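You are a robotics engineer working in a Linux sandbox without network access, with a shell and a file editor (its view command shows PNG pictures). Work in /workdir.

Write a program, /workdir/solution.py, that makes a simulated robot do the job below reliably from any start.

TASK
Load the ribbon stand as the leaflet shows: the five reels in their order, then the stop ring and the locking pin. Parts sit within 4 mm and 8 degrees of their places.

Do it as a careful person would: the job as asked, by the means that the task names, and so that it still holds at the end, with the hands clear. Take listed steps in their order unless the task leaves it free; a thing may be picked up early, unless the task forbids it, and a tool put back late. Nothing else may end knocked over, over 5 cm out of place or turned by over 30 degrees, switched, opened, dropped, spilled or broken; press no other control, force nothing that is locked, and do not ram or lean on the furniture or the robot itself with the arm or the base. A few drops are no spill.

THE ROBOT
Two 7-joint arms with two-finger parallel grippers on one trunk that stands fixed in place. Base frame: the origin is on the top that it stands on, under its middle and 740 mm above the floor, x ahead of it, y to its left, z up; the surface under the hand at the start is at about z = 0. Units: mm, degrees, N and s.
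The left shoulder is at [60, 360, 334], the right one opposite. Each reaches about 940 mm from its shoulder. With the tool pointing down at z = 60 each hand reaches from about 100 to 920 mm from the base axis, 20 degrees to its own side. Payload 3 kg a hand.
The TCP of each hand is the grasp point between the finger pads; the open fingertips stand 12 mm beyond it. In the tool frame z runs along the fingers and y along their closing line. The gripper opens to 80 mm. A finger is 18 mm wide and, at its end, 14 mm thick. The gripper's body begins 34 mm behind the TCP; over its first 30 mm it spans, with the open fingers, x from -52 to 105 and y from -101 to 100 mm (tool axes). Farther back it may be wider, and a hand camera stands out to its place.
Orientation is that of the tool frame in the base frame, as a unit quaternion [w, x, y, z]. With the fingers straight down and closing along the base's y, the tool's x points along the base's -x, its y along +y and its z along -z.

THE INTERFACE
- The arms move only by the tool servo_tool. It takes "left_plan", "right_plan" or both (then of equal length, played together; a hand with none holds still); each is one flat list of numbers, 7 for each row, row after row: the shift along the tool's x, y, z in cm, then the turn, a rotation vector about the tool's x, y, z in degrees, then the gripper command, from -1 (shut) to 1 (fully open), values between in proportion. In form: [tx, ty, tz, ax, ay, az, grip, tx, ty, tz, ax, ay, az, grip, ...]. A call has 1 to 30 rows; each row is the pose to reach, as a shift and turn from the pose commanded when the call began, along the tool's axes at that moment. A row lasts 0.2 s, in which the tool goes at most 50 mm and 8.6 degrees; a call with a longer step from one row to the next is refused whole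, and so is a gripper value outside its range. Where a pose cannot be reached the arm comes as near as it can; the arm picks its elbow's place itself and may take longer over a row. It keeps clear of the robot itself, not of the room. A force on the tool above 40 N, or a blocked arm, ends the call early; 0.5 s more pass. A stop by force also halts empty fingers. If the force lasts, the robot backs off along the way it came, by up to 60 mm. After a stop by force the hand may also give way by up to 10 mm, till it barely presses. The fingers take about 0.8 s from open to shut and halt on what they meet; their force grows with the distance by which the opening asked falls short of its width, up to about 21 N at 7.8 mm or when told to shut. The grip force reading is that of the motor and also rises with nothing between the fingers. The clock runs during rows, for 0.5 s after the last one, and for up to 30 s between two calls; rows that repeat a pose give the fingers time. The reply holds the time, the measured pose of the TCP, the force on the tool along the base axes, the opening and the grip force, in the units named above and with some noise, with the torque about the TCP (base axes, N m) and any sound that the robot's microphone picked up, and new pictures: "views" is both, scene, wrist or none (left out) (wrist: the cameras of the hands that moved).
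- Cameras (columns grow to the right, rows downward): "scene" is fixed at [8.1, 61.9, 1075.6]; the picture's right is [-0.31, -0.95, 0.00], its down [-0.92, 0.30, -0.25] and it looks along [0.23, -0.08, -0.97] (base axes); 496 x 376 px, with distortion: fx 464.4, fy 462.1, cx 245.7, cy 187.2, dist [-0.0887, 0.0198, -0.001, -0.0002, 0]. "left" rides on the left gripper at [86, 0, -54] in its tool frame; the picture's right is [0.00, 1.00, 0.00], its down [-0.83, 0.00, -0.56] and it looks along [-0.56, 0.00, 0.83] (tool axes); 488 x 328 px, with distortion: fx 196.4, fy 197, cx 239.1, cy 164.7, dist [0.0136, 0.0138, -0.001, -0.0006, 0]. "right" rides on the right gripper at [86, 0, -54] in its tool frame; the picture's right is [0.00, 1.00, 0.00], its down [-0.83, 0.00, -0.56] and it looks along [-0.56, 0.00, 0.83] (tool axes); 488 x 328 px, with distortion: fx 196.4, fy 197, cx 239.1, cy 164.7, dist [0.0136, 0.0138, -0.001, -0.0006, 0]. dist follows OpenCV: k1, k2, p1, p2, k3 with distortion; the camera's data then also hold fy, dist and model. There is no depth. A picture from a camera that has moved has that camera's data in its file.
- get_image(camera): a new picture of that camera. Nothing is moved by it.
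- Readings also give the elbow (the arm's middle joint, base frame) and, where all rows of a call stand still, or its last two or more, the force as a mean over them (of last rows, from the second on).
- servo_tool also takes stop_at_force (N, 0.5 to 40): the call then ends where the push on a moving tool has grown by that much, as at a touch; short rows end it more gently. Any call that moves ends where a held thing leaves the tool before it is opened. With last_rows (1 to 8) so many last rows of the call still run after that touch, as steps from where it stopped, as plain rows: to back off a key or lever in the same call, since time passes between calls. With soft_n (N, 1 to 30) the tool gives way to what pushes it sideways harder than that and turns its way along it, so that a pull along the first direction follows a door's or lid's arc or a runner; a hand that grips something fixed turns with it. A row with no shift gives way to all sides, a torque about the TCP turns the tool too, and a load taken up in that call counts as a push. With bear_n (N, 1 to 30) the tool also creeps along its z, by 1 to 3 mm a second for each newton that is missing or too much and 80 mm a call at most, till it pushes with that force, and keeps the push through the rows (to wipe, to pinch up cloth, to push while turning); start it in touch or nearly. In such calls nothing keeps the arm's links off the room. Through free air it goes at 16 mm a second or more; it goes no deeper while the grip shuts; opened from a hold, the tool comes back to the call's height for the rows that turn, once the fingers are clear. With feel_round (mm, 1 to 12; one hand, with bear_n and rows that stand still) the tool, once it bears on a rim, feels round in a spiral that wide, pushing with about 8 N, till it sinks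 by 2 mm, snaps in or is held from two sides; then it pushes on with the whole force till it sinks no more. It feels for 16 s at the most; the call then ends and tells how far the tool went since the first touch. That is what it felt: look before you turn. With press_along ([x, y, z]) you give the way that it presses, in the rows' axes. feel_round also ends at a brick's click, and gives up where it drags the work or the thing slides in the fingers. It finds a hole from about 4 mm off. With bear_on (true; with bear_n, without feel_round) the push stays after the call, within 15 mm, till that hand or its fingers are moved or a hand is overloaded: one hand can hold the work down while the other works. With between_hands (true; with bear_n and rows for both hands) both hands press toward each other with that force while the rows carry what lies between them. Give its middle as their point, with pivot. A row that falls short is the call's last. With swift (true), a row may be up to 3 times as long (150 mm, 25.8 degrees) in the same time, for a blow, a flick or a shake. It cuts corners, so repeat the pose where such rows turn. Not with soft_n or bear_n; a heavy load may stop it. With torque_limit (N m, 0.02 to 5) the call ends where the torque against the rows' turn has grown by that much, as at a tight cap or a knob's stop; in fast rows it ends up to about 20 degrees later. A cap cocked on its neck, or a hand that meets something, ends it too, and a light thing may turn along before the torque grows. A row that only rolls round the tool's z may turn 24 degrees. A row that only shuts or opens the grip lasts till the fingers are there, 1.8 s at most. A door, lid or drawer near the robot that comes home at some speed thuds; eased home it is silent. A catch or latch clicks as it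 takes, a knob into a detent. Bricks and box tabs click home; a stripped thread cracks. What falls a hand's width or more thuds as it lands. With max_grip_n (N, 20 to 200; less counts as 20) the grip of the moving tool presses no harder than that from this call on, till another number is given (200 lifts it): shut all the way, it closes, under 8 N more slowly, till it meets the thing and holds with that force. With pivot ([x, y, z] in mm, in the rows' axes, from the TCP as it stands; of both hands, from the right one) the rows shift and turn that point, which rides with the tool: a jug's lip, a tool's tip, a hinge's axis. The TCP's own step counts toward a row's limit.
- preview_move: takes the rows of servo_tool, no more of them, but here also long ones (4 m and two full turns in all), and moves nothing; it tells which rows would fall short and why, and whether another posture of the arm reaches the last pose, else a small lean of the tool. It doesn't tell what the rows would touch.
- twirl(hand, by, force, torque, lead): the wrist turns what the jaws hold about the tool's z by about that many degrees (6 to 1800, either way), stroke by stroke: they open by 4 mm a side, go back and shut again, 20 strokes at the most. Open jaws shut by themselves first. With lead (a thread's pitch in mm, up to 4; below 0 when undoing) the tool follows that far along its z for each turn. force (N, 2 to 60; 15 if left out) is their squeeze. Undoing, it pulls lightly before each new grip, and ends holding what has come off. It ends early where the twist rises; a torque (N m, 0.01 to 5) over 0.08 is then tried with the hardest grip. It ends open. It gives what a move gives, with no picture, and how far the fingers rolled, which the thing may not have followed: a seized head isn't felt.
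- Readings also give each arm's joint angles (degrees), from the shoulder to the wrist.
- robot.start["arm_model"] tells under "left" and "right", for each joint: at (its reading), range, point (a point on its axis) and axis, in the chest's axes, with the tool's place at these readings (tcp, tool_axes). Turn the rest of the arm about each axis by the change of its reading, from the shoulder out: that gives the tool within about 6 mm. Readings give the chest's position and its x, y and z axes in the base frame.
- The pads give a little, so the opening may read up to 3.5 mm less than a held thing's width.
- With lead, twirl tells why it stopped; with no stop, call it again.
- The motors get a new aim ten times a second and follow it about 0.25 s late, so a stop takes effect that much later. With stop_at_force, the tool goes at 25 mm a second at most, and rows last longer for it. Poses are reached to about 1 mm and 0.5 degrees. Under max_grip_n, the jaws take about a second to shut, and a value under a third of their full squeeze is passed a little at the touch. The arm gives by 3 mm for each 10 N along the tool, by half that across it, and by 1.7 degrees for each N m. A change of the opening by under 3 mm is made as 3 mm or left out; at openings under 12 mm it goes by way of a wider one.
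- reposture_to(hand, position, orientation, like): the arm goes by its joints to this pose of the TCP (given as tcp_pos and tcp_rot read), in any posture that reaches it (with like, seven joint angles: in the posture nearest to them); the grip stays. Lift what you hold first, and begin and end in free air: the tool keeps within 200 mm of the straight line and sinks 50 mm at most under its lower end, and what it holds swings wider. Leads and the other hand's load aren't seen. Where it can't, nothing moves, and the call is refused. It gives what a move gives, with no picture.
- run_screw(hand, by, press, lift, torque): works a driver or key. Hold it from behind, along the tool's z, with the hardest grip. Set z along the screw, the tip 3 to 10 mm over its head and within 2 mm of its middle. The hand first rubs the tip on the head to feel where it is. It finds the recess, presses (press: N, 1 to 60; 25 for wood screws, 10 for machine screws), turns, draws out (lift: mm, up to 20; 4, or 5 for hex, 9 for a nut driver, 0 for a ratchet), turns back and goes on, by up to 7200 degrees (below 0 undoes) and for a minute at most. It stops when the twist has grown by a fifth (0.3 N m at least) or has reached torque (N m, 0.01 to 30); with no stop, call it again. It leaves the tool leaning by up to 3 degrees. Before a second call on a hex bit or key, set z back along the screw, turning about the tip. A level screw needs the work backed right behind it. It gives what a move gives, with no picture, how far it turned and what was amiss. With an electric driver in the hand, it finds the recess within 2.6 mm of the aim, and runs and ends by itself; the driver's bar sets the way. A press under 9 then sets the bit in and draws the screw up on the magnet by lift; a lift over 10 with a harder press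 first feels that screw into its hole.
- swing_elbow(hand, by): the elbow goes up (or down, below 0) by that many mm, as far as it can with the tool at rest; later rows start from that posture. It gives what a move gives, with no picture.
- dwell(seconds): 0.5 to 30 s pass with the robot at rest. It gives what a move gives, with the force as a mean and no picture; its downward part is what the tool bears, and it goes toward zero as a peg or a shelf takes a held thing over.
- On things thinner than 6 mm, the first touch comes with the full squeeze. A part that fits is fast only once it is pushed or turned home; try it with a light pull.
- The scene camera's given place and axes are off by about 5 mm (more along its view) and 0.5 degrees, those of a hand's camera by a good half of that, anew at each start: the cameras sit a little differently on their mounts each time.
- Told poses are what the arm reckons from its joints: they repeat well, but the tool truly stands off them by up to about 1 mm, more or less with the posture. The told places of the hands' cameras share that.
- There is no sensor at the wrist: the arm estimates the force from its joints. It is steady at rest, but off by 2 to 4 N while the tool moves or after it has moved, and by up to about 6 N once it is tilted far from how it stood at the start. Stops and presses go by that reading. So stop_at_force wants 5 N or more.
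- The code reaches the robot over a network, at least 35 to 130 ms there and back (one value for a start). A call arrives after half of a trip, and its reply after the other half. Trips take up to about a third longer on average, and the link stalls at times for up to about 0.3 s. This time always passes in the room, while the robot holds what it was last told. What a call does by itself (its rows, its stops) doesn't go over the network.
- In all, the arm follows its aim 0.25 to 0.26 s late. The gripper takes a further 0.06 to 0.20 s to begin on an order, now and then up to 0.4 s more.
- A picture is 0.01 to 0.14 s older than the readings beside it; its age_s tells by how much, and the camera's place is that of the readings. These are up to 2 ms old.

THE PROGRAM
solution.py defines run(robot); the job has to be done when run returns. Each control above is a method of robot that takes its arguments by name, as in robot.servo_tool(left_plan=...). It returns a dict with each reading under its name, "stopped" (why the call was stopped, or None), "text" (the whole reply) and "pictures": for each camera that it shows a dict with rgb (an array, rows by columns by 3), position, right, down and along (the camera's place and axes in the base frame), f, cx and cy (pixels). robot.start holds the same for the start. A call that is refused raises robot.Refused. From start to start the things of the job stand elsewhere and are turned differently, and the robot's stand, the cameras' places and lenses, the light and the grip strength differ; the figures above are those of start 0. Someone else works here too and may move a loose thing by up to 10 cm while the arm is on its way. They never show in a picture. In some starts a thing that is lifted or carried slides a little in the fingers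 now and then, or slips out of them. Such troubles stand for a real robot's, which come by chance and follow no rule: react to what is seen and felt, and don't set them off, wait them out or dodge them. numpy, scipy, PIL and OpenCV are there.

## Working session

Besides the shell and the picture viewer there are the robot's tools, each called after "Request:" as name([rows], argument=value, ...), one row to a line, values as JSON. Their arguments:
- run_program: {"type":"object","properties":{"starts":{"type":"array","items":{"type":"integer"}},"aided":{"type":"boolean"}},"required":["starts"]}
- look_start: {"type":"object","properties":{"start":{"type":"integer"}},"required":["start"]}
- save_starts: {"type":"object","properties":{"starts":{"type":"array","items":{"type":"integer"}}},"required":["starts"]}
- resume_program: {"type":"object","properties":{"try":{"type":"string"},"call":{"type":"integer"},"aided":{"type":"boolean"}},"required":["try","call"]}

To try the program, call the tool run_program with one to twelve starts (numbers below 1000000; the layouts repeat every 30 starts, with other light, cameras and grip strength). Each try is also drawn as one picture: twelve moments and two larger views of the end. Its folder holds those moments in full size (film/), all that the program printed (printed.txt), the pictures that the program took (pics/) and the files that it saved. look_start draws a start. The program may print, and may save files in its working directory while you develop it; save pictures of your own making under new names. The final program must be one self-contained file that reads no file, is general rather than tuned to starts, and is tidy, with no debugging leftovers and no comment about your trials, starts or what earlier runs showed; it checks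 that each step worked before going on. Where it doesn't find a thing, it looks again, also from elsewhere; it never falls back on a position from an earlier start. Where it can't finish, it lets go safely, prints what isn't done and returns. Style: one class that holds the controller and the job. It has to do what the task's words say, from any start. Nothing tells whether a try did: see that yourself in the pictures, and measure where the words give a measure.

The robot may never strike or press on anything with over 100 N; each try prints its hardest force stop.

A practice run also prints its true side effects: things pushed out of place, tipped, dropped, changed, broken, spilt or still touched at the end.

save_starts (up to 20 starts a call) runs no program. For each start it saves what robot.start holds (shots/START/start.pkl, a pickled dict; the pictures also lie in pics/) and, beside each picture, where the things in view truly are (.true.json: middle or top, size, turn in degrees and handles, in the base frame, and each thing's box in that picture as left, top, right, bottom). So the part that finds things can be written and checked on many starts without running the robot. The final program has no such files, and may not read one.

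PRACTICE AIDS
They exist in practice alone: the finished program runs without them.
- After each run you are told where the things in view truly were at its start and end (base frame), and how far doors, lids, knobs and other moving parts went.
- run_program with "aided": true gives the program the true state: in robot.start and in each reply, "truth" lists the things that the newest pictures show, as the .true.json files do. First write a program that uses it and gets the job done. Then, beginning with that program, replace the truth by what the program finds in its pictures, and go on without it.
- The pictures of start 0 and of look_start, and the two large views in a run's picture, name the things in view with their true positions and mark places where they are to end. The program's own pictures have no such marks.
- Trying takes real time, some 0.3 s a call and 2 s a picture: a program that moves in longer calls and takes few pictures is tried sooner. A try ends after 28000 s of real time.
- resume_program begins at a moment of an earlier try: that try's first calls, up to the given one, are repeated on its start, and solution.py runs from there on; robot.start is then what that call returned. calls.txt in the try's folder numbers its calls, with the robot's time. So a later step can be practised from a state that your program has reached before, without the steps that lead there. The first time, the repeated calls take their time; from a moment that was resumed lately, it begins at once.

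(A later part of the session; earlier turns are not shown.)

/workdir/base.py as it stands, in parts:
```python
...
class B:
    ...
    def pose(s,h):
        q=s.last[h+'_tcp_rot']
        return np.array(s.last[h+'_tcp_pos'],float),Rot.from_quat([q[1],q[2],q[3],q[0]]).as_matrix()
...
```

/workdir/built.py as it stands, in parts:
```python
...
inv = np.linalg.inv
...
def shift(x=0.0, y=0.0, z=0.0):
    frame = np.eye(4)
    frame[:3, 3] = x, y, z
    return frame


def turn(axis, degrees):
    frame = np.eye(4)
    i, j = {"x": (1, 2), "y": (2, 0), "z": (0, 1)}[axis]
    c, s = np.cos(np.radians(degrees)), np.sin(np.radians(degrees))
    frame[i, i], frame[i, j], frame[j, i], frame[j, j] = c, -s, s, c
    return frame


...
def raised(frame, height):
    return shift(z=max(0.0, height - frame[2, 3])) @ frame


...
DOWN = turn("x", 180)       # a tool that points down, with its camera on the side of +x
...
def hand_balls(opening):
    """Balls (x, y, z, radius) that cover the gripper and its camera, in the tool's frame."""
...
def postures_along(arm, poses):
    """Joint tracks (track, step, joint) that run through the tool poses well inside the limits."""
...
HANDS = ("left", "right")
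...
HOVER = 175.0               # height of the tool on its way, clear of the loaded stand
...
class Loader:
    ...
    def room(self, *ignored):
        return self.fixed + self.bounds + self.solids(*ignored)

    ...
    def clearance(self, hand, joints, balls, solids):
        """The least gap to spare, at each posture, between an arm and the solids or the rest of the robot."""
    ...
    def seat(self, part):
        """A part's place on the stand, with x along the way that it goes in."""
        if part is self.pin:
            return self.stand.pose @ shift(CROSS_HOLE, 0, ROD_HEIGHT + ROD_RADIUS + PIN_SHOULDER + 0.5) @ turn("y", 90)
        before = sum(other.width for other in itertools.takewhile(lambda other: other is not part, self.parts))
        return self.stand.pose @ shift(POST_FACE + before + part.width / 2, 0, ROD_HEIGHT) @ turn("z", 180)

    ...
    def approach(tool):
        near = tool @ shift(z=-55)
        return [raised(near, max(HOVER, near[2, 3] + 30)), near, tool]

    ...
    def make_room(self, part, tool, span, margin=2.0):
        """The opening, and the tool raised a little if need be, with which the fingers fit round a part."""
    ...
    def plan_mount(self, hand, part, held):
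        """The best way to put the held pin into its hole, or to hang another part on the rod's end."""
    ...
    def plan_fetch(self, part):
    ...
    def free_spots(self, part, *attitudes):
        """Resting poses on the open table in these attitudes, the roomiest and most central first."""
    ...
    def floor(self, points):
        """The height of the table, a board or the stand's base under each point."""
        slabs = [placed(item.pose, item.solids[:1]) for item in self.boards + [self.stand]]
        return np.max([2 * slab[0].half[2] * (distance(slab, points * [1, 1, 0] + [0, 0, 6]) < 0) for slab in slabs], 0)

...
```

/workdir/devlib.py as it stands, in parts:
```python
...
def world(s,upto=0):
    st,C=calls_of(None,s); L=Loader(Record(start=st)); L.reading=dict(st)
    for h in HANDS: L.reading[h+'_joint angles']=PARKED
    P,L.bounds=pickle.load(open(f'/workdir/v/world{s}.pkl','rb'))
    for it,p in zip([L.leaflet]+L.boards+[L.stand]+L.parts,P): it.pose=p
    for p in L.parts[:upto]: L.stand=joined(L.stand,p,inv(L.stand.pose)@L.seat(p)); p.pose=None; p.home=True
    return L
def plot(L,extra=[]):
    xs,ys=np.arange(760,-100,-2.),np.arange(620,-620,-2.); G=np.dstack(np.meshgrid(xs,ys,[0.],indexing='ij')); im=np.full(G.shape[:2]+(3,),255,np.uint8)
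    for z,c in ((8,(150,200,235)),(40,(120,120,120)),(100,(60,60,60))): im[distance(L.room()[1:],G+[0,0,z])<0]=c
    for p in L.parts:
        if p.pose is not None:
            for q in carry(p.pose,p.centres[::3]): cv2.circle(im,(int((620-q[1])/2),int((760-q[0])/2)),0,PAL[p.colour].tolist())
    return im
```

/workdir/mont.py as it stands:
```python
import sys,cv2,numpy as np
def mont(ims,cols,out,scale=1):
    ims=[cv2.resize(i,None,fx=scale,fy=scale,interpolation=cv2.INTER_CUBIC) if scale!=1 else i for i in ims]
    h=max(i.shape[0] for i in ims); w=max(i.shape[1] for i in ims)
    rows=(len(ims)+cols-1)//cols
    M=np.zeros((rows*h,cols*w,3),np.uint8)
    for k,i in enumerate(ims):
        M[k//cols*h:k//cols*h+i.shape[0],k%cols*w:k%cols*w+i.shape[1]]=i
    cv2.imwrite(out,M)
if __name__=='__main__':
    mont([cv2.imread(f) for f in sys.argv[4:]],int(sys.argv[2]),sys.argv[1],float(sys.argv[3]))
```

```bash
cd /workdir && cat src/f_job.py src/g_job.py
```

```text
    # ------------------------------------------------------------ looking

    def look(self):
        """A view from the working hand; what it holds is found anew in it."""
        picture = self.robot.get_image(camera=self.hand)["pictures"][self.hand]
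        view = make_view(picture, self.cameras[self.hand], self.width())
        if self.load:
            part = self.load.part
            pose = self.locate(part, [view], HELD, [view.tool @ self.load.frame])
            if pose is None:
                raise RuntimeError(f"the {part.name} is not seen well in the fingers")
            self.load.frame = inv(view.tool) @ pose
            view.fingers += placed(pose, part.solids)
        return view

    def riders(self, item):
        return [part for part in self.parts if part.on_rod and item is self.stand]

    def put(self, item, pose):
        """Note where a thing is; the stand takes what hangs on its rod along."""
        for part in self.riders(item):
            part.pose = pose @ inv(item.pose) @ part.pose
        item.pose = pose

    def floor(self, points):
        """The height of the table, a board or the stand's base under each point."""
        slabs = [placed(item.pose, item.solids[:1]) for item in self.boards + [self.stand]]
        return np.max([2 * slab[0].half[2] * (distance(slab, points * [1, 1, 0] + [0, 0, 6]) < 0) for slab in slabs], 0)

    def sight(self, item, view, anywhere=False):
        """A view, its evidence for a thing, and how deep it sees; a wide search blanks out the known things."""
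        known = self.room(item, *self.riders(item))
        depths = depth_map(view, view.fingers + known)
        if anywhere:
            ground = placed(shift(z=0 if item.colour == PLY else 22), self.fixed[:1])
            depths[depth_map(view, known) < depth_map(view, ground) - 0.1] = 0
        return view, evidence(view, item), depths

    def locate(self, item, views, play, seeds=None):
        """Fit a thing to the views, from seed poses or from anywhere; None if they don't bear the fit out."""
        anywhere = seeds is None
        sights = [self.sight(item, view, anywhere) for view in views]

        def worth(poses, count):
            agree, area = agreement(item, poses, sights, count)
            if play is LOOSE:
                lowest = carry(poses, item.centres[item.spots[:120]])[..., 2].min(1)
                astray = np.abs(lowest - np.clip(lowest, -1, self.floor(poses[:, :3, 3]) + 1))
                agree -= area * astray / 10
            return agree

        if anywhere:
            heights, rests = ((5, 50), [np.eye(4)] * 3 + [turn("y", 90)]) if play is LOOSE else ((0, 0), [np.eye(4)])
            seeds = seeds_in(item, sights, heights, rests, self.chance)
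        if len(seeds) < 1 + anywhere:
            return None
        spread = np.where(np.array(play) > 1.5, play, 0)
        if anywhere:
            starts = [climb(some, worth, 3 * spread, 10, self.chance) for some in (seeds[::2], seeds[1::2])]
        else:
            starts = [seeds[0], climb(np.array(seeds), worth, spread, 7, self.chance)]
        trials = [settled(item, start, self.floor(start[:3, 3])) for start in starts if play is LOOSE]
        trials += [(start, play) for start in starts]
        riders = self.riders(item)
        others = self.fixed + self.solids(item, *riders)
        riding = [solid for part in riders for solid in placed(inv(item.pose) @ part.pose, part.solids)]
        reaches = (8, 5, 3, 2, 1.5, 1.2) if anywhere and play is FURNITURE else (4, 3, 2, 1.5, 1.2)
        fits = [fit_edges(item, start, views, others + placed(start, riding), leeway, reaches) for start, leeway in trials]
        pose, share = fits[np.argmax(np.array([share for _, share in fits]) - np.linspace(0, 0.1, len(fits)))]
        (ag,), (ar,) = agreement(item, pose[None], sights); self.last = (share, ag / max(ar, 1), ar, [round(f[1], 2) for f in fits])   # DEV
        return pose if share > 0.42 and borne_out(item, pose, sights) else None

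    def search(self, item, views):
        """Look for a thing round about where it was last seen, in the way that suits it."""
        if not item.is_part:
            steps = self.chance.uniform(-1, 1, (300, 6)) * [110, 110, 0, 0, 0, 25] * np.linspace(0, 1, 300)[:, None] ** 0.5
            return self.locate(item, views, FURNITURE, grounded(item.pose) @ nudge(steps))
        if not item.on_rod:
            return self.locate(item, views, LOOSE, [levelled(item.pose)])
        seeds = [self.seat(item) @ shift(-short) for short in np.arange(0, self.depth(item) - item.width / 2, 2.0)]
        return self.locate(item, views, LEANING if item is self.pin else SLIDING, seeds)

    def track(self, item, views):
        """Fit a thing anew; if it is not about where it was thought to be, the plan for it is void."""
        before, pose = item.pose, self.search(item, views)
        if pose is None or not borne_out(item, pose, [self.sight(item, views[-1])]):
            pose = self.search(item, views[-1:])
        if pose is None and item.is_part and not item.on_rod:
            pose = self.locate(item, views[-1:], LOOSE)
        if pose is None:
            self.stale = True
            raise RuntimeError(f"the {item.name} is not seen where it was")
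        self.put(item, pose)
        change = step_between(before, aimed(shift(*(pose - before)[:3, 3]) @ before, pose[:3, 0]))
        if norm(change[:3]) > 15 or norm(change[3:]) > 12:
            raise RuntimeError(f"the {item.name} has moved")

    def mind_neighbours(self, part, view):
        """Before the hand goes down to a part, make sure of the bigger things round it."""
        for item in self.boards + [self.leaflet]:
            if 0 < distance(placed(shift(z=part.pose[2, 3] - 8) @ item.pose, item.solids), part.pose[:3, 3]) < 60:
                pose = self.locate(item, self.overview + [view], FURNITURE, [item.pose])
                item.pose = item.pose if pose is None else grounded(pose)
        shown = agreement(self.stand, self.stand.pose[None], [self.sight(self.stand, view)])[1][0]
        if shown > 5000 and self.setbacks < 2:
            pose = self.locate(self.stand, [view], FURNITURE, [self.stand.pose])
            if pose is None or norm((pose - self.stand.pose)[:3, 3]) > 20:
                self.stale = True
                raise RuntimeError("the stand is not seen where it was")

    def overlook(self, hand, viewpoints):
        """Views of the table from high above."""
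        views = []
        for x, y, yaw in viewpoints:
            _, joints = self.posture_for(hand, [shift(x, y, 380) @ turn("z", 180 + yaw) @ turn("y", -28) @ DOWN])
            if joints is not None:
                self.travel(hand, joints)
                if not self.load and self.width() < 75:
                    self.set_fingers(80.0)
                views.append(self.look())
        camera = self.cameras[hand]
        if views and camera.place is camera.told:
            calibrate(camera, views, self.width())
            views = [make_view(view.picture, camera, self.width()) for view in views]
        return views

    def survey(self):
        """Look over the table, each time from other places, and find everything anew."""
        viewpoints = next(self.viewpoints)
        hands = [self.hand] if self.load else sorted(HANDS, key=lambda hand: hand != self.hand)
        views = [view for hand in hands for view in self.overlook(hand, viewpoints[hand])]
        if not views:
            raise RuntimeError("the table could not be looked over")
        self.take_stock(views)

    def take_stock(self, views):
        if not self.overview:
            right, left, ahead = table_ends(views)
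            self.bounds = [box((ahead, -2000, 0), (2000, 2000, 2000)), box((-2000, left, 0), (2000, 2000, 2000)),
                           box((-2000, -2000, 0), (2000, right, 2000))]
        for item in [self.leaflet] + self.boards + [self.stand]:
            pose = self.search(item, views) if self.overview else None
            if pose is None and (item is self.stand or not self.overview):
                pose = self.locate(item, views, FURNITURE)
                if pose is None:
                    raise RuntimeError(f"the {item.name} was not found")
            if pose is not None:
                self.put(item, grounded(pose))
        if not self.overview:
            order = reel_order(views, self.leaflet.pose)
            self.parts[:len(order)] = sorted(self.parts[:len(order)], key=lambda part: order.index(part.colour))
        self.overview = views
        waiting = [part for part in self.parts if not part.home]
        for part in waiting[1:] if self.load else waiting:
            for on_rod in (part.on_rod, not part.on_rod) if part is waiting[0] else (False,):
                part.on_rod = on_rod
                part.pose = self.search(part, views) if on_rod else self.locate(part, views, LOOSE)
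                if part.pose is not None:
                    break
                part.on_rod = False
        self.stale = False

    # ------------------------------------------------------------ handling

    def pick(self, part, plan):
        """Take a part by sight and lift it."""
        planned, views = part.pose, []
        self.travel(plan.hand, plan.joints)
        self.set_fingers(plan.opening)
        for stage in (1, 2, 2):
            views.append(self.look())
            self.track(part, views)
            if stage == 1:
                self.mind_neighbours(part, views[0])
            pose = aimed(shift(*(part.pose - planned)[:3, 3]) @ planned, part.pose[:3, 0])
            change = pose @ inv(planned)
            opening, tool = self.make_room(part, change @ plan.grip.tool, plan.grip.span, margin=1.0)
            if tool is None:
                raise RuntimeError(f"there is no room for the fingers round the {part.name}")
            if opening < self.openings[self.hand]:
                self.set_fingers(opening)
            self.move(self.approach(tool)[stage], TOUCH + 2)
            self.way_out = self.approach(tool)[1]
        opening = self.openings[self.hand]
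        self.set_fingers(0.0)
        if abs(self.width() - plan.grip.span + 1) > 4:
            self.set_fingers(opening)
            raise RuntimeError(f"the fingers did not close on the {part.name}")
        frame = inv(self.tool()) @ change @ plan.grip.frame
        if abs(frame[1, 0]) < 0.3:
            frame = aimed(shift(y=-frame[1, 3]) @ frame, frame[:3, 0] * [1, 0, 1])
        self.load, self.way_out = Record(part=part, frame=frame, width=self.width(), setbacks=self.setbacks), None
        self.move(shift(z=25) @ self.tool(), touch=15)
        self.withdraw()

    def release(self):
        """Let go of the load where it is and draw the hand back."""
        part, width = self.load.part, self.load.width
        part.pose, self.load = self.tool() @ self.load.frame, None
        self.way_out = self.tool() @ shift(z=-part.radius - 15)
        self.set_fingers(min(80.0, width + 10))
        self.withdraw()

    def set_down(self, spots):
        """Put the load on one of the spots, or else on any free one."""
        part, held = self.load.part, self.load.frame
        plan = self.plan_set_down(self.hand, part, held, spots)
        if plan.cost == np.inf:
            attitude = self.tool() @ held
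            attitude[:3, 3] = 0
            plan = self.plan_set_down(self.hand, part, held, [(0, spot) for spot in self.free_spots(part, attitude)])
        if plan.cost == np.inf:
            raise RuntimeError(f"there is no spot for the {part.name}")
        self.travel(self.hand, plan.joints)
        self.move(shift(z=6) @ plan.tool, touch=TOUCH + 2)
        self.glide(shift(z=-12) @ plan.tool, TOUCH, stride=1.5)
        self.release()

    def line_up(self, part, plan, gaps):
        """Bring the load by sight ever nearer to the start of its way in; returns the grip that it has."""
        self.travel(self.hand, plan.joints)
        planned, views = self.load.frame, []
        for gap in gaps:
            views.append(self.look())
            self.track(self.stand, views)
            slide = step_between(planned, self.load.frame)
            if norm(slide[:3]) > 5 or norm(slide[3:]) > 8:
                raise RuntimeError(f"the {part.name} has slid in the fingers")
            grip = plan.grip @ planned @ inv(self.load.frame)
            self.move(self.tool_for(part, grip, self.depth(part) + gap), TOUCH + 2)
            self.way_out = self.tool_for(part, grip, self.depth(part) + gaps[0])
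        return grip

    def hang(self, part, plan):
        """Slip the load onto the rod's end, and let go once the rod is felt to bear it."""
        grip = self.line_up(part, plan, (15, 4))
        self.glide(self.tool_for(part, grip, plan.end), TOUCH + 4, stride=3)
        if self.shortfall(part, self.tool() @ self.load.frame) > self.depth(part) - part.width / 2 - 8:
            raise RuntimeError(f"the {part.name} did not go onto the rod")
        if not self.glide(shift(z=-9) @ self.tool(), TOUCH, stride=1):
            raise RuntimeError(f"the rod does not bear the {part.name}")
        part.on_rod = True
        self.release()

    def insert_pin(self, plan):
        """Set the pin into its hole; a miss is made up mostly along the line of sight, where the camera sees worst."""
        pin, depth = self.pin, self.depth(self.pin)
        grip = self.line_up(pin, plan, (15, 7, 3))
        sightline = (self.tool() @ self.cameras[self.hand].place - self.seat(pin))[:2, 3]
        x, y = sightline / norm(sightline)
        for along, across in POKES:
            aside = shift(along * x - across * y, along * y + across * x)
            if along or across:
                self.move(aside @ self.tool_for(pin, grip, depth + 4))
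            met = self.glide(aside @ self.tool_for(pin, grip, -4), TOUCH, stride=1)
            if met and self.shortfall(pin, self.tool() @ self.load.frame) < depth / 2:
                pin.on_rod = True
                return self.release()
            self.move(shift(z=self.tool_for(pin, grip, depth + 4)[2, 3] - self.tool()[2, 3]) @ self.tool())
        raise RuntimeError("the pin did not go into its hole")

    def push_home(self, part):
        """See whether a part on the rod is in its place; if it is not, push it there with the fingertips."""
        plan = self.plan_push(part)
        if plan.cost == np.inf:
            raise RuntimeError(f"the {part.name} cannot be reached on the rod")
        self.travel(plan.hand, plan.joints)
        self.set_fingers(FORK)
        views = [self.look()]
        self.track(self.stand, views)
        self.track(part, views)
        short = self.shortfall(part, part.pose)
        if short < 2.5:
            self.stand = joined(self.stand, part, inv(self.stand.pose) @ self.seat(part))
            part.home, part.on_rod, part.pose = True, False, None
            return
        if part is self.pin:
            self.set_fingers(0.0)
        self.move(self.tool_for(part, plan.grip, short + 8), TOUCH + 2)
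        if not self.glide(self.tool_for(part, plan.grip, 4), TOUCH + 2):
            self.glide(self.tool_for(part, plan.grip, -3), TOUCH, stride=1)
        part.pose = self.tool() @ inv(plan.grip)
        self.way_out = self.tool_for(part, plan.grip, self.shortfall(part, part.pose) + 8)
        self.withdraw()

    def fetch(self, part):
        """Take a part so that it can go onto the stand; one that lies awkwardly is first moved to a better spot."""
        plan = self.plan_fetch(part)
        spots = [spot for spot in self.good_spots(part) if spot[0] < plan.cost - 3] if plan.cost > 10 else []
        detour = self.plan_shift(part, spots) if spots else Record(cost=np.inf)
        if detour.cost < np.inf:
            self.pick(part, detour)
            self.set_down(spots)
        elif plan.cost < np.inf:
            self.pick(part, plan)
        else:
            self.stale = True
            raise RuntimeError(f"no grip can bring the {part.name} to the stand")

    def mount(self, part):
        """Put the load on the stand; if that can't be done as it is held, put it down to be taken anew."""
        plan = self.plan_mount(self.hand, part, self.load.frame)
        if plan.cost == np.inf or self.setbacks > self.load.setbacks + 3:
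            self.set_down(self.good_spots(part))
        elif part is self.pin:
            self.insert_pin(plan)
        else:
            self.hang(part, plan)

    # ------------------------------------------------------------ the job

    def advance(self):
        """Take the next step with the first part that is not in its place."""
        part = next(part for part in self.parts if not part.home)
        self.withdraw()
        if self.stale:
            self.survey()
        elif self.load:
            self.mount(part)
        elif part.pose is None:
            self.stale = True
            raise RuntimeError(f"the {part.name} was not found")
        elif part.on_rod:
            self.push_home(part)
        else:
            self.fetch(part)
        if part.home:
            self.setbacks = 0

    def work(self):
        for self.hand in HANDS:
            self.move(raised(self.tool(), 400))
        for self.hand in HANDS:
            self.travel(self.hand, PARKED)
        for _ in range(120):
            if all(part.home for part in self.parts):
                return
            try:
                self.advance()
            except RuntimeError as trouble:
                self.setbacks += 1
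                print(f"Setback: {trouble}.")
                if self.setbacks > 12:
                    return

    def clear_away(self):
        """Put down whatever is still held, and take the hand away."""
        self.withdraw()
        if self.load:
            self.set_down([])
        self.travel(self.hand, PARKED)

    def run(self):
        for stage in (self.work, self.clear_away):
            try:
                stage()
            except RuntimeError as trouble:
                print(f"Stopped: {trouble}.")
        missing = [part.name for part in self.parts if not part.home]
        print("Not in place: " + ", ".join(missing) + "." if missing else "The stand is loaded.")


def run(robot):
    Loader(robot).run()
```

```bash
cd /workdir && cat feas.py devlib.py src/log.py src/spy.py src/truth.py; ls runs | tail -30
```

```text
from devlib import *
np.set_printoptions(suppress=True,linewidth=190,precision=1)
moved=len(sys.argv)>3; rng=np.random.default_rng(int(sys.argv[3]) if moved else 0)
for s in range(int(sys.argv[1]),int(sys.argv[2])):
    st,C=calls_of(None,s); L=Loader(Record(start=st)); L.reading=dict(st)
    for h in HANDS: L.reading[h+'_joint angles']=PARKED
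    P,L.bounds=pickle.load(open(f'v/world{s}.pkl','rb'))
    for it,p in zip([L.leaflet]+L.boards+[L.stand]+L.parts,P): it.pose=p
    if moved:
        for k in range(500):
            Q=L.stand.pose@nudge(np.r_[rng.uniform(60,100)*circle()[rng.integers(48)],0,0,0,rng.uniform(-15,15)])
            if distance(L.room(L.stand)[1:],carry(Q,L.stand.centres)).min()>5: L.stand.pose=Q; break
    t=time.process_time(); out='%d %s yaw %.0f:'%(s,L.stand.pose[:2,3],heading(L.stand.pose))
    for p in L.parts:
        plan=L.plan_fetch(p); out+=' %s%.1f'%(plan.hand[0] if plan.cost<np.inf else '',plan.cost)
        if plan.cost>10:
            spots=[x for x in L.good_spots(p) if x[0]<plan.cost-3]; d=L.plan_shift(p,spots) if spots else None
            out+='(detour %s -> %s)'%(d and '%.1f'%d.cost,spots and '%.1f'%spots[0][0])
        elif p is L.pin: out+=str(plan.grip.key)
        if plan.cost<np.inf: L.hand=plan.hand
        p.pose=L.seat(p)@shift(-(L.depth(p)-p.width-8)*(p is not L.pin)); p.on_rod=True; q=L.plan_push(p); out+='/%.1f'%q.cost
        L.stand=joined(L.stand,p,inv(L.stand.pose)@L.seat(p)); p.pose=None; p.on_rod=False
    print(out,'t%.0f'%(time.process_time()-t),flush=True)
import pickle,json,time,sys,glob,os
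def source(files='a_space b_shapes c_vision d_arm e_job f_job g_job'.split()):
    import os
    return ''.join(open(f'/workdir/src/{f}.py').read() for f in files if os.path.exists(f'/workdir/src/{f}.py'))
exec(compile(source(),'/workdir/built.py','exec')); open('/workdir/built.py','w').write(source())
from mont import mont
exec(open('/workdir/src/truth.py').read())
def view_of(pic,tool=np.eye(4),opening=80,mount=np.eye(4)):
    told=inv(tool)@told_eye(pic); v=make_view(pic,Record(told=told,place=told@mount,gains=np.ones(3,np.float32)),opening); v.rgb=pic['rgb']; return v
def grid_rays(v,sc=2):
    H,W=v.image.shape[:2]; uv=np.stack(np.meshgrid((np.arange(W*sc)+.5)/sc-.5,(np.arange(H*sc)+.5)/sc-.5),-1)
    K=np.array([[v.focal[0],0,v.centre[0]],[0,v.focal[1],v.centre[1]],[0,0,1]])
    p=cv2.undistortPoints(uv.reshape(-1,1,2),K,np.array(v.dist)).reshape(uv.shape)
    return np.dstack([p,np.ones(p.shape[:2])])@v.eye[:3,:3].T
def big(v,sc=2): return cv2.resize(v.rgb[:,:,::-1],None,fx=sc,fy=sc,interpolation=cv2.INTER_CUBIC)
def overlay(v,solids,sc=2,im=None,col=(255,0,255)):
    im=big(v,sc) if im is None else im; R=grid_rays(v,sc)
    for s in solids:
        m=np.isfinite(first_hit([s],v.eye[:3,3],R)).astype(np.uint8); im[(m-cv2.erode(m,np.ones((3,3))))>0]=col
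    return im
def run_dir(d,s=None): return sorted(glob.glob('/workdir/runs/%s_start%s'%('*' if d is None else '%03d'%d,'*' if s is None else s)))[0]
def calls_of(d,s=None): return pickle.load(open(run_dir(d,s)+'/calls.pkl','rb'))
def load_run(d,s=None,mounts=None):
    st,C=calls_of(d,s); last=st; V=[]
    for i,(n,k,r) in enumerate(C):
        if isinstance(r,str): continue
        if n=='get_image':
            h=k['camera']
            if h=='scene': continue
            w,x,y,z=last[h+'_tcp_rot']; T=shift(*last[h+'_tcp_pos']); T[:3,:3]=Rotation.from_quat([x,y,z,w]).as_matrix()
            v=view_of(r['pictures'][h],T,last[h+'_gripper_width'],nudge((mounts or {}).get(h,np.zeros(6)))); v.hand=h; v.call=i+1; v.width=last[h+'_gripper_width']; v.pic=r['pictures'][h]
            v.truth={t['name']:t for t in r.get('truth') or []}; v.boards=[t for t in r.get('truth') or [] if t['name']=='parts board']; V.append(v)
        elif 'time' in r: last=r
    return V
def show(v,item,pose,others=[],sc=4,half=60,im=None):
    pts,uv,n,ln=outline(item,pose,v,others); im=big(v,sc) if im is None else im
    for p in uv: cv2.circle(im,tuple(np.round(((p+.5)*sc-.5)*16).astype(int)),16,(255,0,255),-1,cv2.LINE_AA,4)
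    if not half: return im
    c=np.clip(uv.mean(0) if len(uv) else v.centre,half,np.array(v.image.shape[1::-1])-half).astype(int)
    return im[(c[1]-half)*sc:(c[1]+half)*sc,(c[0]-half)*sc:(c[0]+half)*sc]

def tool_of(r,h):
    w,x,y,z=r[h+'_tcp_rot']; T=shift(*r[h+'_tcp_pos']); T[:3,:3]=Rotation.from_quat([x,y,z,w]).as_matrix(); return T
def cal_run(d,s=None):
    """views of a run, calibrated as the program does"""
    st,C=calls_of(d,s); V=load_run(d,s); cams={}
    for h in HANDS:
        told=inv(tool_of(st,h))@told_eye(st['pictures'][h]); cam=cams[h]=Record(told=told,place=told,gains=np.ones(3,np.float32))
        f=f'/workdir/v/cam_{run_dir(d,s).split("start")[-1]}_{h}.pkl'
        if os.path.exists(f): cams[h]=pickle.load(open(f,'rb')); continue
        cam.share=calibrate(cam,[make_view(v.pic,cam,v.width) for v in V[:4] if v.hand==h],80.); pickle.dump(cam,open(f,'wb'))
    for v in V: vars(v).update(vars(make_view(v.pic,cams[v.hand],v.width)))
    return V,cams,st
PAL=np.array([(0,0,255),(0,215,255),(0,140,0),(200,120,255),(255,60,0),(0,60,130),(0,255,150),(0,130,255),(150,200,235),(40,40,40),(255,255,255),(0,0,0),(170,200,150)],np.float32)
def classes(v):
    m=v.maps.copy(); m[WHITE]=0; m[BRASS]*=.45; return (PAL[m.argmax(0)]*m.max(0)[...,None]+(1-m.max(0)[...,None])*np.array([128,0,128])).astype(np.uint8)
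def world(s,upto=0):
    st,C=calls_of(None,s); L=Loader(Record(start=st)); L.reading=dict(st)
    for h in HANDS: L.reading[h+'_joint angles']=PARKED
    P,L.bounds=pickle.load(open(f'/workdir/v/world{s}.pkl','rb'))
    for it,p in zip([L.leaflet]+L.boards+[L.stand]+L.parts,P): it.pose=p
    for p in L.parts[:upto]: L.stand=joined(L.stand,p,inv(L.stand.pose)@L.seat(p)); p.pose=None; p.home=True
    return L
def plot(L,extra=[]):
    xs,ys=np.arange(760,-100,-2.),np.arange(620,-620,-2.); G=np.dstack(np.meshgrid(xs,ys,[0.],indexing='ij')); im=np.full(G.shape[:2]+(3,),255,np.uint8)
    for z,c in ((8,(150,200,235)),(40,(120,120,120)),(100,(60,60,60))): im[distance(L.room()[1:],G+[0,0,z])<0]=c
    for p in L.parts:
        if p.pose is not None:
            for q in carry(p.pose,p.centres[::3]): cv2.circle(im,(int((620-q[1])/2),int((760-q[0])/2)),0,PAL[p.colour].tolist())
    return im


np.set_printoptions(suppress=True,linewidth=200,precision=1)
def logged(L,robot):
    def wrap(name,after=None,before=None):
        f=getattr(L,name)
        def g(*a,**k):
            if before: before(*a,**k)
            r=f(*a,**k)
            if after: after(r,*a,**k)
            return r
        setattr(L,name,g)
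    def located(P,item,views,play,seeds=None):
        kind={id(LOOSE):'loose',id(FURNITURE):'furn',id(HELD):'held',id(SLIDING):'rod',id(LEANING):'rod'}[id(play)]+('*' if seeds is None else '')
        if kind.endswith('*') and P is not None and not robot.truth: return
        sh,ra,ar,fits=getattr(L,'last',(0,0,0,0)); msg='   [%d] %s %s n%d share %.2f ratio %.2f area %d %s'%(len(robot.calls),kind,item.name,len(views),sh,ra,ar,[float(f) for f in fits] if fits else '')
        if P is None: msg+=' REJECTED'
        elif seeds is not None and kind!='rod': msg+=' d%s'%step_between(seeds[0],P)
        elif kind=='rod': msg+=' seat%s'%step_between(L.seat(item),P)
        t=robot.truth.get(true_name(item))
        if P is not None and t and item.name not in('board','leaflet'):
            c=(P@shift(PIN_TIP-23))[:3,3] if item is L.pin else (P@shift(z=59))[:3,3] if item is L.stand else P[:3,3]
            msg+=' ERR%s'%(c-t['centre'])+(' yaw %.1f'%((heading(P)-t['yaw']+180)%360-180) if item is L.stand else ' tilt %.1f/%d'%(np.degrees(np.arccos(np.clip(-P[2,0],-1,1))),t['tilt']))
        print(msg)
    wrap('locate',located)
    def felt(r,goal,touch=None,stride=5.):
        if touch and (r or stride<5):
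            print('   [%d] glide %s left %s force %s'%(len(robot.calls),'STOP' if r else 'ok',(goal-L.tool())[:3,3],np.array(L.reading[L.hand+'_ft_force'])))
    wrap('glide',felt)
    def head(name):
        def f(*a):
            msg='[%d] t%.0f %s'%(len(robot.calls),L.reading['time'],name)
            for x in a:
                if hasattr(x,'name'): msg+=' '+x.name
                elif hasattr(x,'cost'):
                    msg+=' %s cost %.1f'%(x.hand,x.cost)
                    if hasattr(x,'opening'): msg+=' key %s open %.0f tool z %s'%(np.array(x.grip.key),x.opening,x.grip.tool[:3,2]*10)
            print(msg)
        return f
    for n in 'survey pick hang insert_pin push_home set_down release clear_away'.split(): wrap(n,before=head(n))
    return L
def body(robot):
    L=logged(Loader(robot),robot)
    try: L.run()
    finally: pickle.dump([(it.name,it.pose) for it in [L.leaflet]+L.boards+[L.stand]+L.parts],open('world.pkl','wb'))
run=spied(body)


import pickle, time, traceback
class Spy:
    def __init__(s,robot):
        s.r=robot; s.start=robot.start; s.Refused=robot.Refused; s.calls=[]; s.truth={}; s.boards=[]; s.note(robot.start)
    def note(s,rep):
        for t in rep.get('truth') or []:
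            if t['name']=='parts board':
                s.boards=[b for b in s.boards if norm(np.subtract(b['centre'],t['centre']))>120]+[t]
            else: s.truth[t['name']]=t
    def __getattr__(s,name):
        f=getattr(s.r,name)
        def g(**kw):
            try: rep=f(**kw)
            except s.Refused as e:
                s.calls.append((name,kw,str(e))); print('REFUSED',name,e); raise
            s.calls.append((name,kw,rep)); s.note(rep)
            if rep.get("stopped") and "as much as was asked" not in rep["stopped"]: print('  [%d] stopped:'%len(s.calls),rep['stopped'][:200])
            elif 'out of reach' in rep.get('text',''): print('  [%d] text:'%len(s.calls),[l for l in rep['text'].splitlines() if 'out of reach' in l])
            return rep
        return g
    def save(s): pickle.dump((s.start,s.calls),open('calls.pkl','wb'))
def spied(body):
    def run(robot):
        spy=Spy(robot); t=time.time(); c=time.process_time()
        try: body(spy)
        except Exception: print(traceback.format_exc())
        spy.save(); print('real %.0f cpu %.0f calls %d pics %d'%(time.time()-t,time.process_time()-c,len(spy.calls),sum(c[0]=='get_image' for c in spy.calls)))
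    return run
def true_pose(t):
    n=t['name']; c=t['centre']
    if n=='ribbon stand': return shift(c[0],c[1],c[2]-59)@turn('z',t['yaw'])
    if n=='parts board': return shift(c[0],c[1],0)@turn('z',t['yaw']+90)
    if n=='stand leaflet': return shift(c[0],c[1],0)@turn('z',t['yaw']+90)@shift(-96)
    if n=='locking pin': return shift(*c)@turn('z',t['yaw']-90)@turn('y',90-t['tilt'])@shift(-(PIN_TIP-23))
    return shift(*c)@turn('z',t['yaw']+90)@turn('y',90-t['tilt'])
def true_name(item): return {'stand':'ribbon stand','leaflet':'stand leaflet','board':'parts board'}.get(item.name,item.name.replace(' reel',' ribbon reel'))

013_start37
013_start38
013_start39
013_start40
013_start41
014_start42
014_start43
014_start44
014_start45
014_start46
014_start47
014_start48
014_start49
014_start50
014_start51
014_start52
014_start53
015_start54
015_start55
015_start56
015_start57
015_start58
015_start59
016_start0
016_start1
016_start11
016_start2
017_start0
018_start0
019_start0
```

View /workdir/start0/pics/000_scene.png

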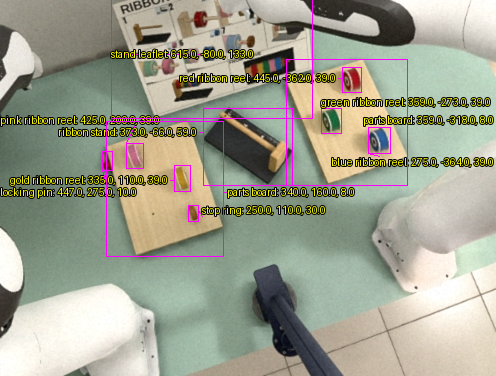

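```bash
cd /workdir && export OMP_NUM_THREADS=1 OPENBLAS_NUM_THREADS=1 && cat > q1.py <<'E'
from devlib import *
np.set_printoptions(suppress=True,linewidth=190,precision=1)
ims=[]
for s in (33,37,38,44,46,48,51,52):
    L=world(s); im=plot(L); cv2.putText(im,str(s),(10,30),0,1,(0,0,255),2); ims.append(im)
    print(s,'pin',L.pin.pose[:3,3],L.pin.pose[:3,0]*10,'blue',[ (p.pose[:3,3],p.pose[:3,0]*10) for p in L.parts if p.name.startswith('blue')], [b.frame[:3,3] for b in L.bounds])
cv2.imwrite('v/q1.png',np.vstack([np.hstack(ims[i:i+2]) for i in range(0,8,2)]))
E
python3 q1.py
```

```text
33 pin [272.4 272.2   8. ] [ 8.9  4.6 -0. ] blue [(array([ 217.4, -412.2,   37.1]), array([ -0., -10.,   0.]))] [array([1340.,    0., 1000.]), array([   0., 1270., 1000.]), array([    0., -1395.,  1000.])]
37 pin [263.  226.6   8.1] [ 9.6 -2.9 -0. ] blue [(array([ 218.5, -433.4,   36.7]), array([ -0.4, -10. ,  -0. ]))] [array([1340.,    0., 1000.]), array([   0., 1270., 1000.]), array([    0., -1395.,  1000.])]
38 pin [304.4 -28.8   7. ] [10.  -0.1 -0. ] blue [(array([ 264.2, -390.2,   41.6]), array([ 1.1, -9.9,  0. ]))] [array([1365.,    0., 1000.]), array([   0., 1295., 1000.]), array([    0., -1370.,  1000.])]
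44 pin [261.5 392.3   9.7] [-0.1 10.   0. ] blue [(array([ 268. , -388.2,   36.4]), array([  0.7, -10. ,   0. ]))] [array([1365.,    0., 1000.]), array([   0., 1295., 1000.]), array([    0., -1370.,  1000.])]
46 pin [496.  322.    9.2] [7.9 6.2 0. ] blue [(array([ 260.1, -378.2,   41.1]), array([ -0.9, -10. ,  -0. ]))] [array([1360.,    0., 1000.]), array([   0., 1290., 1000.]), array([    0., -1375.,  1000.])]
48 pin [270.3 316.1   8.3] [-0.7 10.   0. ] blue [(array([ 260.9, -434.3,   39.1]), array([-1.6,  9.9,  0. ]))] [array([1365.,    0., 1000.]), array([   0., 1270., 1000.]), array([    0., -1400.,  1000.])]
51 pin [489.2 262.8   9.1] [-2.1 -9.8 -0. ] blue [(array([ 260.3, -337.6,   40.5]), array([ 1. , -9.9,  0. ]))] [array([1365.,    0., 1000.]), array([   0., 1315., 1000.]), array([    0., -1345.,  1000.])]
52 pin [279.6  39.7  12. ] [ 2.5 -8.8  4.1] blue [(array([ 221.4, -328.1,   42.3]), array([ -0.1, -10. ,   0. ]))] [array([1335.,    0., 1000.]), array([   0., 1315., 1000.]), array([    0., -1345.,  1000.])]
```

View /workdir/v/q1.png

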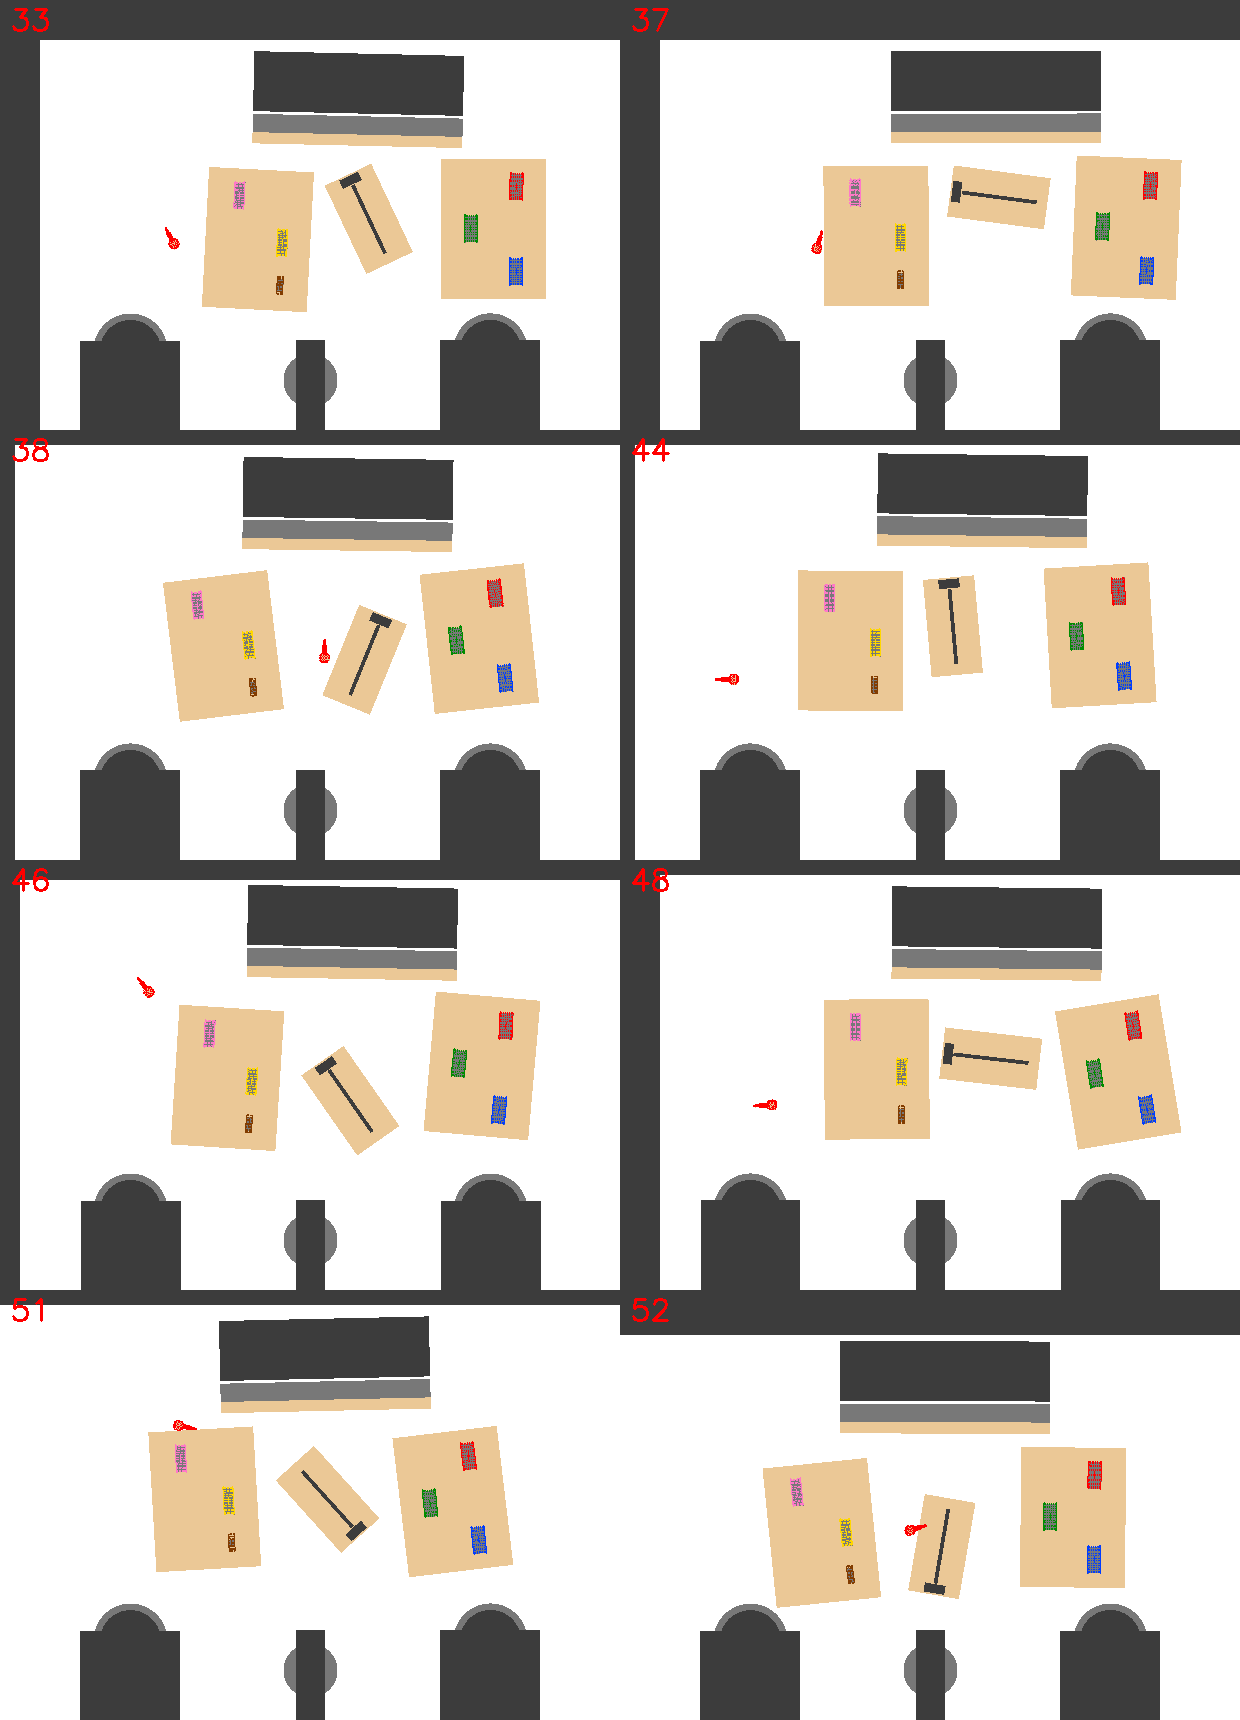

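```bash
cd /workdir && export OMP_NUM_THREADS=1 OPENBLAS_NUM_THREADS=1 && cat > q2.py <<'E'
from devlib import *
np.set_printoptions(suppress=True,linewidth=190,precision=1)
for s in map(int,sys.argv[1:]):
    L=world(s,6); p=L.pin
    print(s,L.seat(p)[:3,3])
    for h in HANDS:
        print(h,[(pitch,side,round(float(L.plan_mount(h,p,inv(turn('y',-pitch)@DOWN@turn('z',side))).cost),1)) for pitch in (90,60,50,45,40,35,30) for side in (0,)])
    sp=L.free_spots(p,np.eye(4)); print([tuple(x[:2,3].round().astype(int).tolist()) for x in sp[::8]])
    t=time.process_time()
    for p.pose in sp:
        pl=L.plan_fetch(p); print('%.0f'%pl.cost,end=' ')
    print(time.process_time()-t)
E
python3 q2.py 46 54 40
```

```text
46 [ 226.9 -116.5  126.9]
left [(90, 0, 0.6), (60, 0, 1.5), (50, 0, 1.6), (45, 0, 1.8), (40, 0, 1.8), (35, 0, inf), (30, 0, inf)]
right [(90, 0, 5.1), (60, 0, 1.5), (50, 0, 1.4), (45, 0, 1.8), (40, 0, 1.7), (35, 0, inf), (30, 0, inf)]
[(430, -20), (450, -100), (390, -140), (190, 0), (450, -180), (330, -180), (530, 200), (150, -180)]
inf inf inf inf inf inf inf inf inf inf inf inf inf inf inf inf inf inf inf inf inf inf inf inf inf inf inf inf inf inf inf inf inf inf inf inf inf inf inf inf inf inf inf inf inf inf inf inf inf inf inf inf inf inf inf inf inf inf inf inf inf inf inf inf 27.167458155000002
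54 [ 230.  -103.7  126.9]
left [(90, 0, 0.6), (60, 0, 1.4), (50, 0, 1.5), (45, 0, 1.7), (40, 0, 1.7), (35, 0, inf), (30, 0, inf)]
right [(90, 0, 4.3), (60, 0, 1.3), (50, 0, 1.3), (45, 0, 1.5), (40, 0, 1.5), (35, 0, inf), (30, 0, inf)]
[(450, 0), (450, -80), (450, -160), (150, 0), (350, -180), (150, -180), (530, 200), (150, 80)]
inf inf inf inf inf inf inf inf inf inf inf inf inf inf inf inf inf 14 inf inf inf inf inf inf inf inf inf inf inf 11 inf inf inf inf inf inf inf inf inf inf inf inf inf inf inf inf inf inf inf inf inf inf inf inf inf 11 inf inf inf inf inf inf inf inf 21.107004464
40 [177.3 -57.7 126.9]
left [(90, 0, 0.5), (60, 0, 1.3), (50, 0, 1.3), (45, 0, 1.9), (40, 0, 2.0), (35, 0, inf), (30, 0, inf)]
right [(90, 0, 3.8), (60, 0, 2.5), (50, 0, 1.7), (45, 0, 1.8), (40, 0, 1.8), (35, 0, inf), (30, 0, inf)]
[(350, -20), (430, -20), (410, -100), (450, -160), (370, -160), (270, 0), (530, 200), (150, -180)]
inf inf inf inf inf inf inf inf inf inf 10 inf inf inf inf inf inf inf inf 10 inf 9 10 inf inf inf inf inf inf inf inf inf inf inf inf inf inf 9 inf inf inf inf inf inf inf inf inf inf inf inf inf inf inf inf inf inf inf inf inf inf inf inf inf inf 27.961533952000003
```

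```bash
cd /workdir && export OMP_NUM_THREADS=1 OPENBLAS_NUM_THREADS=1 && cat > q3.py <<'E'
from devlib import *
np.set_printoptions(suppress=True,linewidth=190,precision=1)
L=world(46,6); p=L.pin
for spot in [(430,-20),(450,-100),(450,-300),(350,-300),(350,200),(400,350),(400,450),(500,350),(300,450)]:
  z=9.65+L.floor(np.array([*spot,0.]))
  print(spot,z)
  for yaw in range(0,360,45):
    p.pose=shift(*spot,z)@turn('z',yaw); out='  %3d'%yaw
    for pitch in (40,45,50):
        tool=p.pose@turn('y',-pitch)@DOWN
        o,t=L.make_room(p,tool,20)
        if o is None: out+=' | noroom            '; continue
        out+=' | up%.1f'%(t[2,3]-tool[2,3])
        for h in HANDS:
            poses=L.approach(t)+[raised(t,HOVER)]; tr=postures_along(L.arms[h],poses)
            if not len(tr): out+='   noik'; continue
            g=L.clearance(h,tr,hand_balls(0)[-9:]*[1,1,1,.5],L.room()).min(1).max(); out+=' %6.0f'%g
    print(out)
E
python3 q3.py
```

```text
(430, -20) 9.65
    0 | noroom             | noroom             | noroom            
   45 | noroom             | noroom             | noroom            
   90 | noroom             | noroom             | noroom            
  135 | up7.5     24     24 | noroom             | noroom            
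  180 | up7.5     -1     -1 | noroom             | noroom            
  225 | noroom             | noroom             | noroom            
  270 | noroom             | noroom             | noroom            
  315 | noroom             | noroom             | noroom            
(450, -100) 9.65
    0 | noroom             | noroom             | noroom            
   45 | noroom             | noroom             | noroom            
   90 | noroom             | noroom             | noroom            
  135 | noroom             | noroom             | noroom            
  180 | noroom             | noroom             | noroom            
  225 | noroom             | noroom             | noroom            
  270 | noroom             | noroom             | noroom            
  315 | noroom             | noroom             | noroom            
(450, -300) 25.65
    0 | up7.5      5   noik | up7.5    -14   noik | up7.0    -32   noik
   45 | up7.5   noik     24 | up7.5   noik     18 | up7.0   noik     11
   90 | up7.5   noik     24 | up7.5   noik     18 | up7.0   noik     11
  135 | noroom             | noroom             | noroom            
  180 | noroom             | noroom             | noroom            
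  225 | noroom             | noroom             | noroom            
  270 | noroom             | noroom             | noroom            
  315 | up7.5     24     24 | up7.5     18     18 | up7.0     11     11
(350, -300) 25.65
    0 | up7.5    -95   noik | up7.5   -114   noik | up7.0   -132   noik
   45 | up7.5    -50   noik | up7.5   noik   noik | up7.0   noik   noik
   90 | up7.5   noik     24 | up7.5   noik     18 | up7.0   noik     11
  135 | up7.5   noik     24 | up7.5   noik     18 | up7.0   noik     11
  180 | up7.5   noik     24 | up7.5   noik     18 | up7.0   noik     11
  225 | up7.5     24     24 | up7.5     18     18 | up7.0     11     11
  270 | up7.5      6     24 | up7.5     19     19 | up7.0     12     12
  315 | up7.5      9   noik | up7.5      8   noik | up7.0      9   noik
(350, 200) 25.65
    0 | up7.5   noik    -56 | up7.5   noik    -68 | up7.0   noik    -79
   45 | up7.5     24     24 | up7.5     18     18 | up7.0     11     11
   90 | up7.5     24     24 | up7.5     18     18 | up7.0     11     11
  135 | up7.5     24     24 | up7.5     18     18 | up7.0     11     11
  180 | up7.5     24     24 | up7.5     18     18 | up7.0     11     11
  225 | up7.5     24   noik | up7.5     18   noik | up7.0     11   noik
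  270 | up7.5   noik     -1 | up7.5     18   noik | up7.0     11   noik
  315 | up7.5   noik    -64 | up7.5   noik    -86 | up7.0   noik   -104
(400, 350) 9.65
    0 | up7.5   noik    -48 | up7.5   noik    -54 | noroom            
   45 | up7.5   noik     24 | up7.5   noik     18 | noroom            
   90 | up7.5     14     14 | noroom             | noroom            
  135 | up7.5     24     24 | up7.5     18     18 | noroom            
  180 | up7.5     24   noik | up7.5     18   noik | noroom            
  225 | up7.5     24   noik | up7.5     18   noik | up7.0     11   noik
  270 | up7.5    -18   noik | up7.5    -37   noik | up7.0    -54   noik
  315 | up7.5   noik   noik | up7.5   noik   noik | up7.0   noik   noik
(400, 450) 9.65
    0 | up7.5   noik   noik | up7.5   noik   noik | up7.0   noik   noik
   45 | up7.5   noik   noik | up7.5   noik   noik | up7.0   noik   noik
   90 | up7.5     24   noik | up7.5     18   noik | up7.0     11   noik
  135 | up7.5     24   noik | up7.5     18   noik | up7.0     11   noik
  180 | up7.5     24   noik | up7.5     18   noik | up7.0     11   noik
  225 | noroom             | noroom             | noroom            
  270 | noroom             | noroom             | noroom            
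  315 | noroom             | noroom             | noroom            
(500, 350) 9.65
    0 | up7.5   -112     24 | up7.5   noik     18 | noroom            
   45 | up7.5     24     24 | up7.5     18     18 | up7.0     11     11
   90 | up7.5     24     24 | up7.5     18     18 | up7.0     11     11
  135 | up7.5     24   noik | up7.5     14   noik | noroom            
  180 | up7.5    -28   noik | up7.5    -47   noik | up7.0    -64   noik
  225 | up7.5     24   noik | up7.5     15   noik | up7.0      2   noik
  270 | up7.5    -18   noik | up7.5    -37   noik | up7.0    -54   noik
  315 | up7.5     24   noik | up7.5     18   noik | up7.0     11   noik
(300, 450) 9.65
    0 | up7.5   noik   noik | up7.5   noik   noik | up7.0   noik   noik
   45 | up7.5   noik    -88 | up7.5   noik   -103 | up7.0   noik   -115
   90 | up7.5   noik     -1 | up7.5   noik     14 | up7.0   noik      2
  135 | up7.5     24   noik | up7.5     18   noik | up7.0     11   noik
  180 | up7.5     24   noik | up7.5     18   noik | up7.0     11   noik
  225 | noroom             | noroom             | noroom            
  270 | noroom             | noroom             | noroom            
  315 | noroom             | noroom             | noroom            
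```

```bash
cd /workdir && ls runs/016_start1 runs/016_start1/film | head -40
```

```text
runs/016_start1:
calls.pkl
calls.txt
film
film.png
pics
printed.txt
solution.py
world.pkl

runs/016_start1/film:
00_0s.png
01_30s.png
02_59s.png
03_90s.png
04_113s.png
05_147s.png
06_173s.png
07_219s.png
08_278s.png
09_349s.png
10_437s.png
11_538s.png
```

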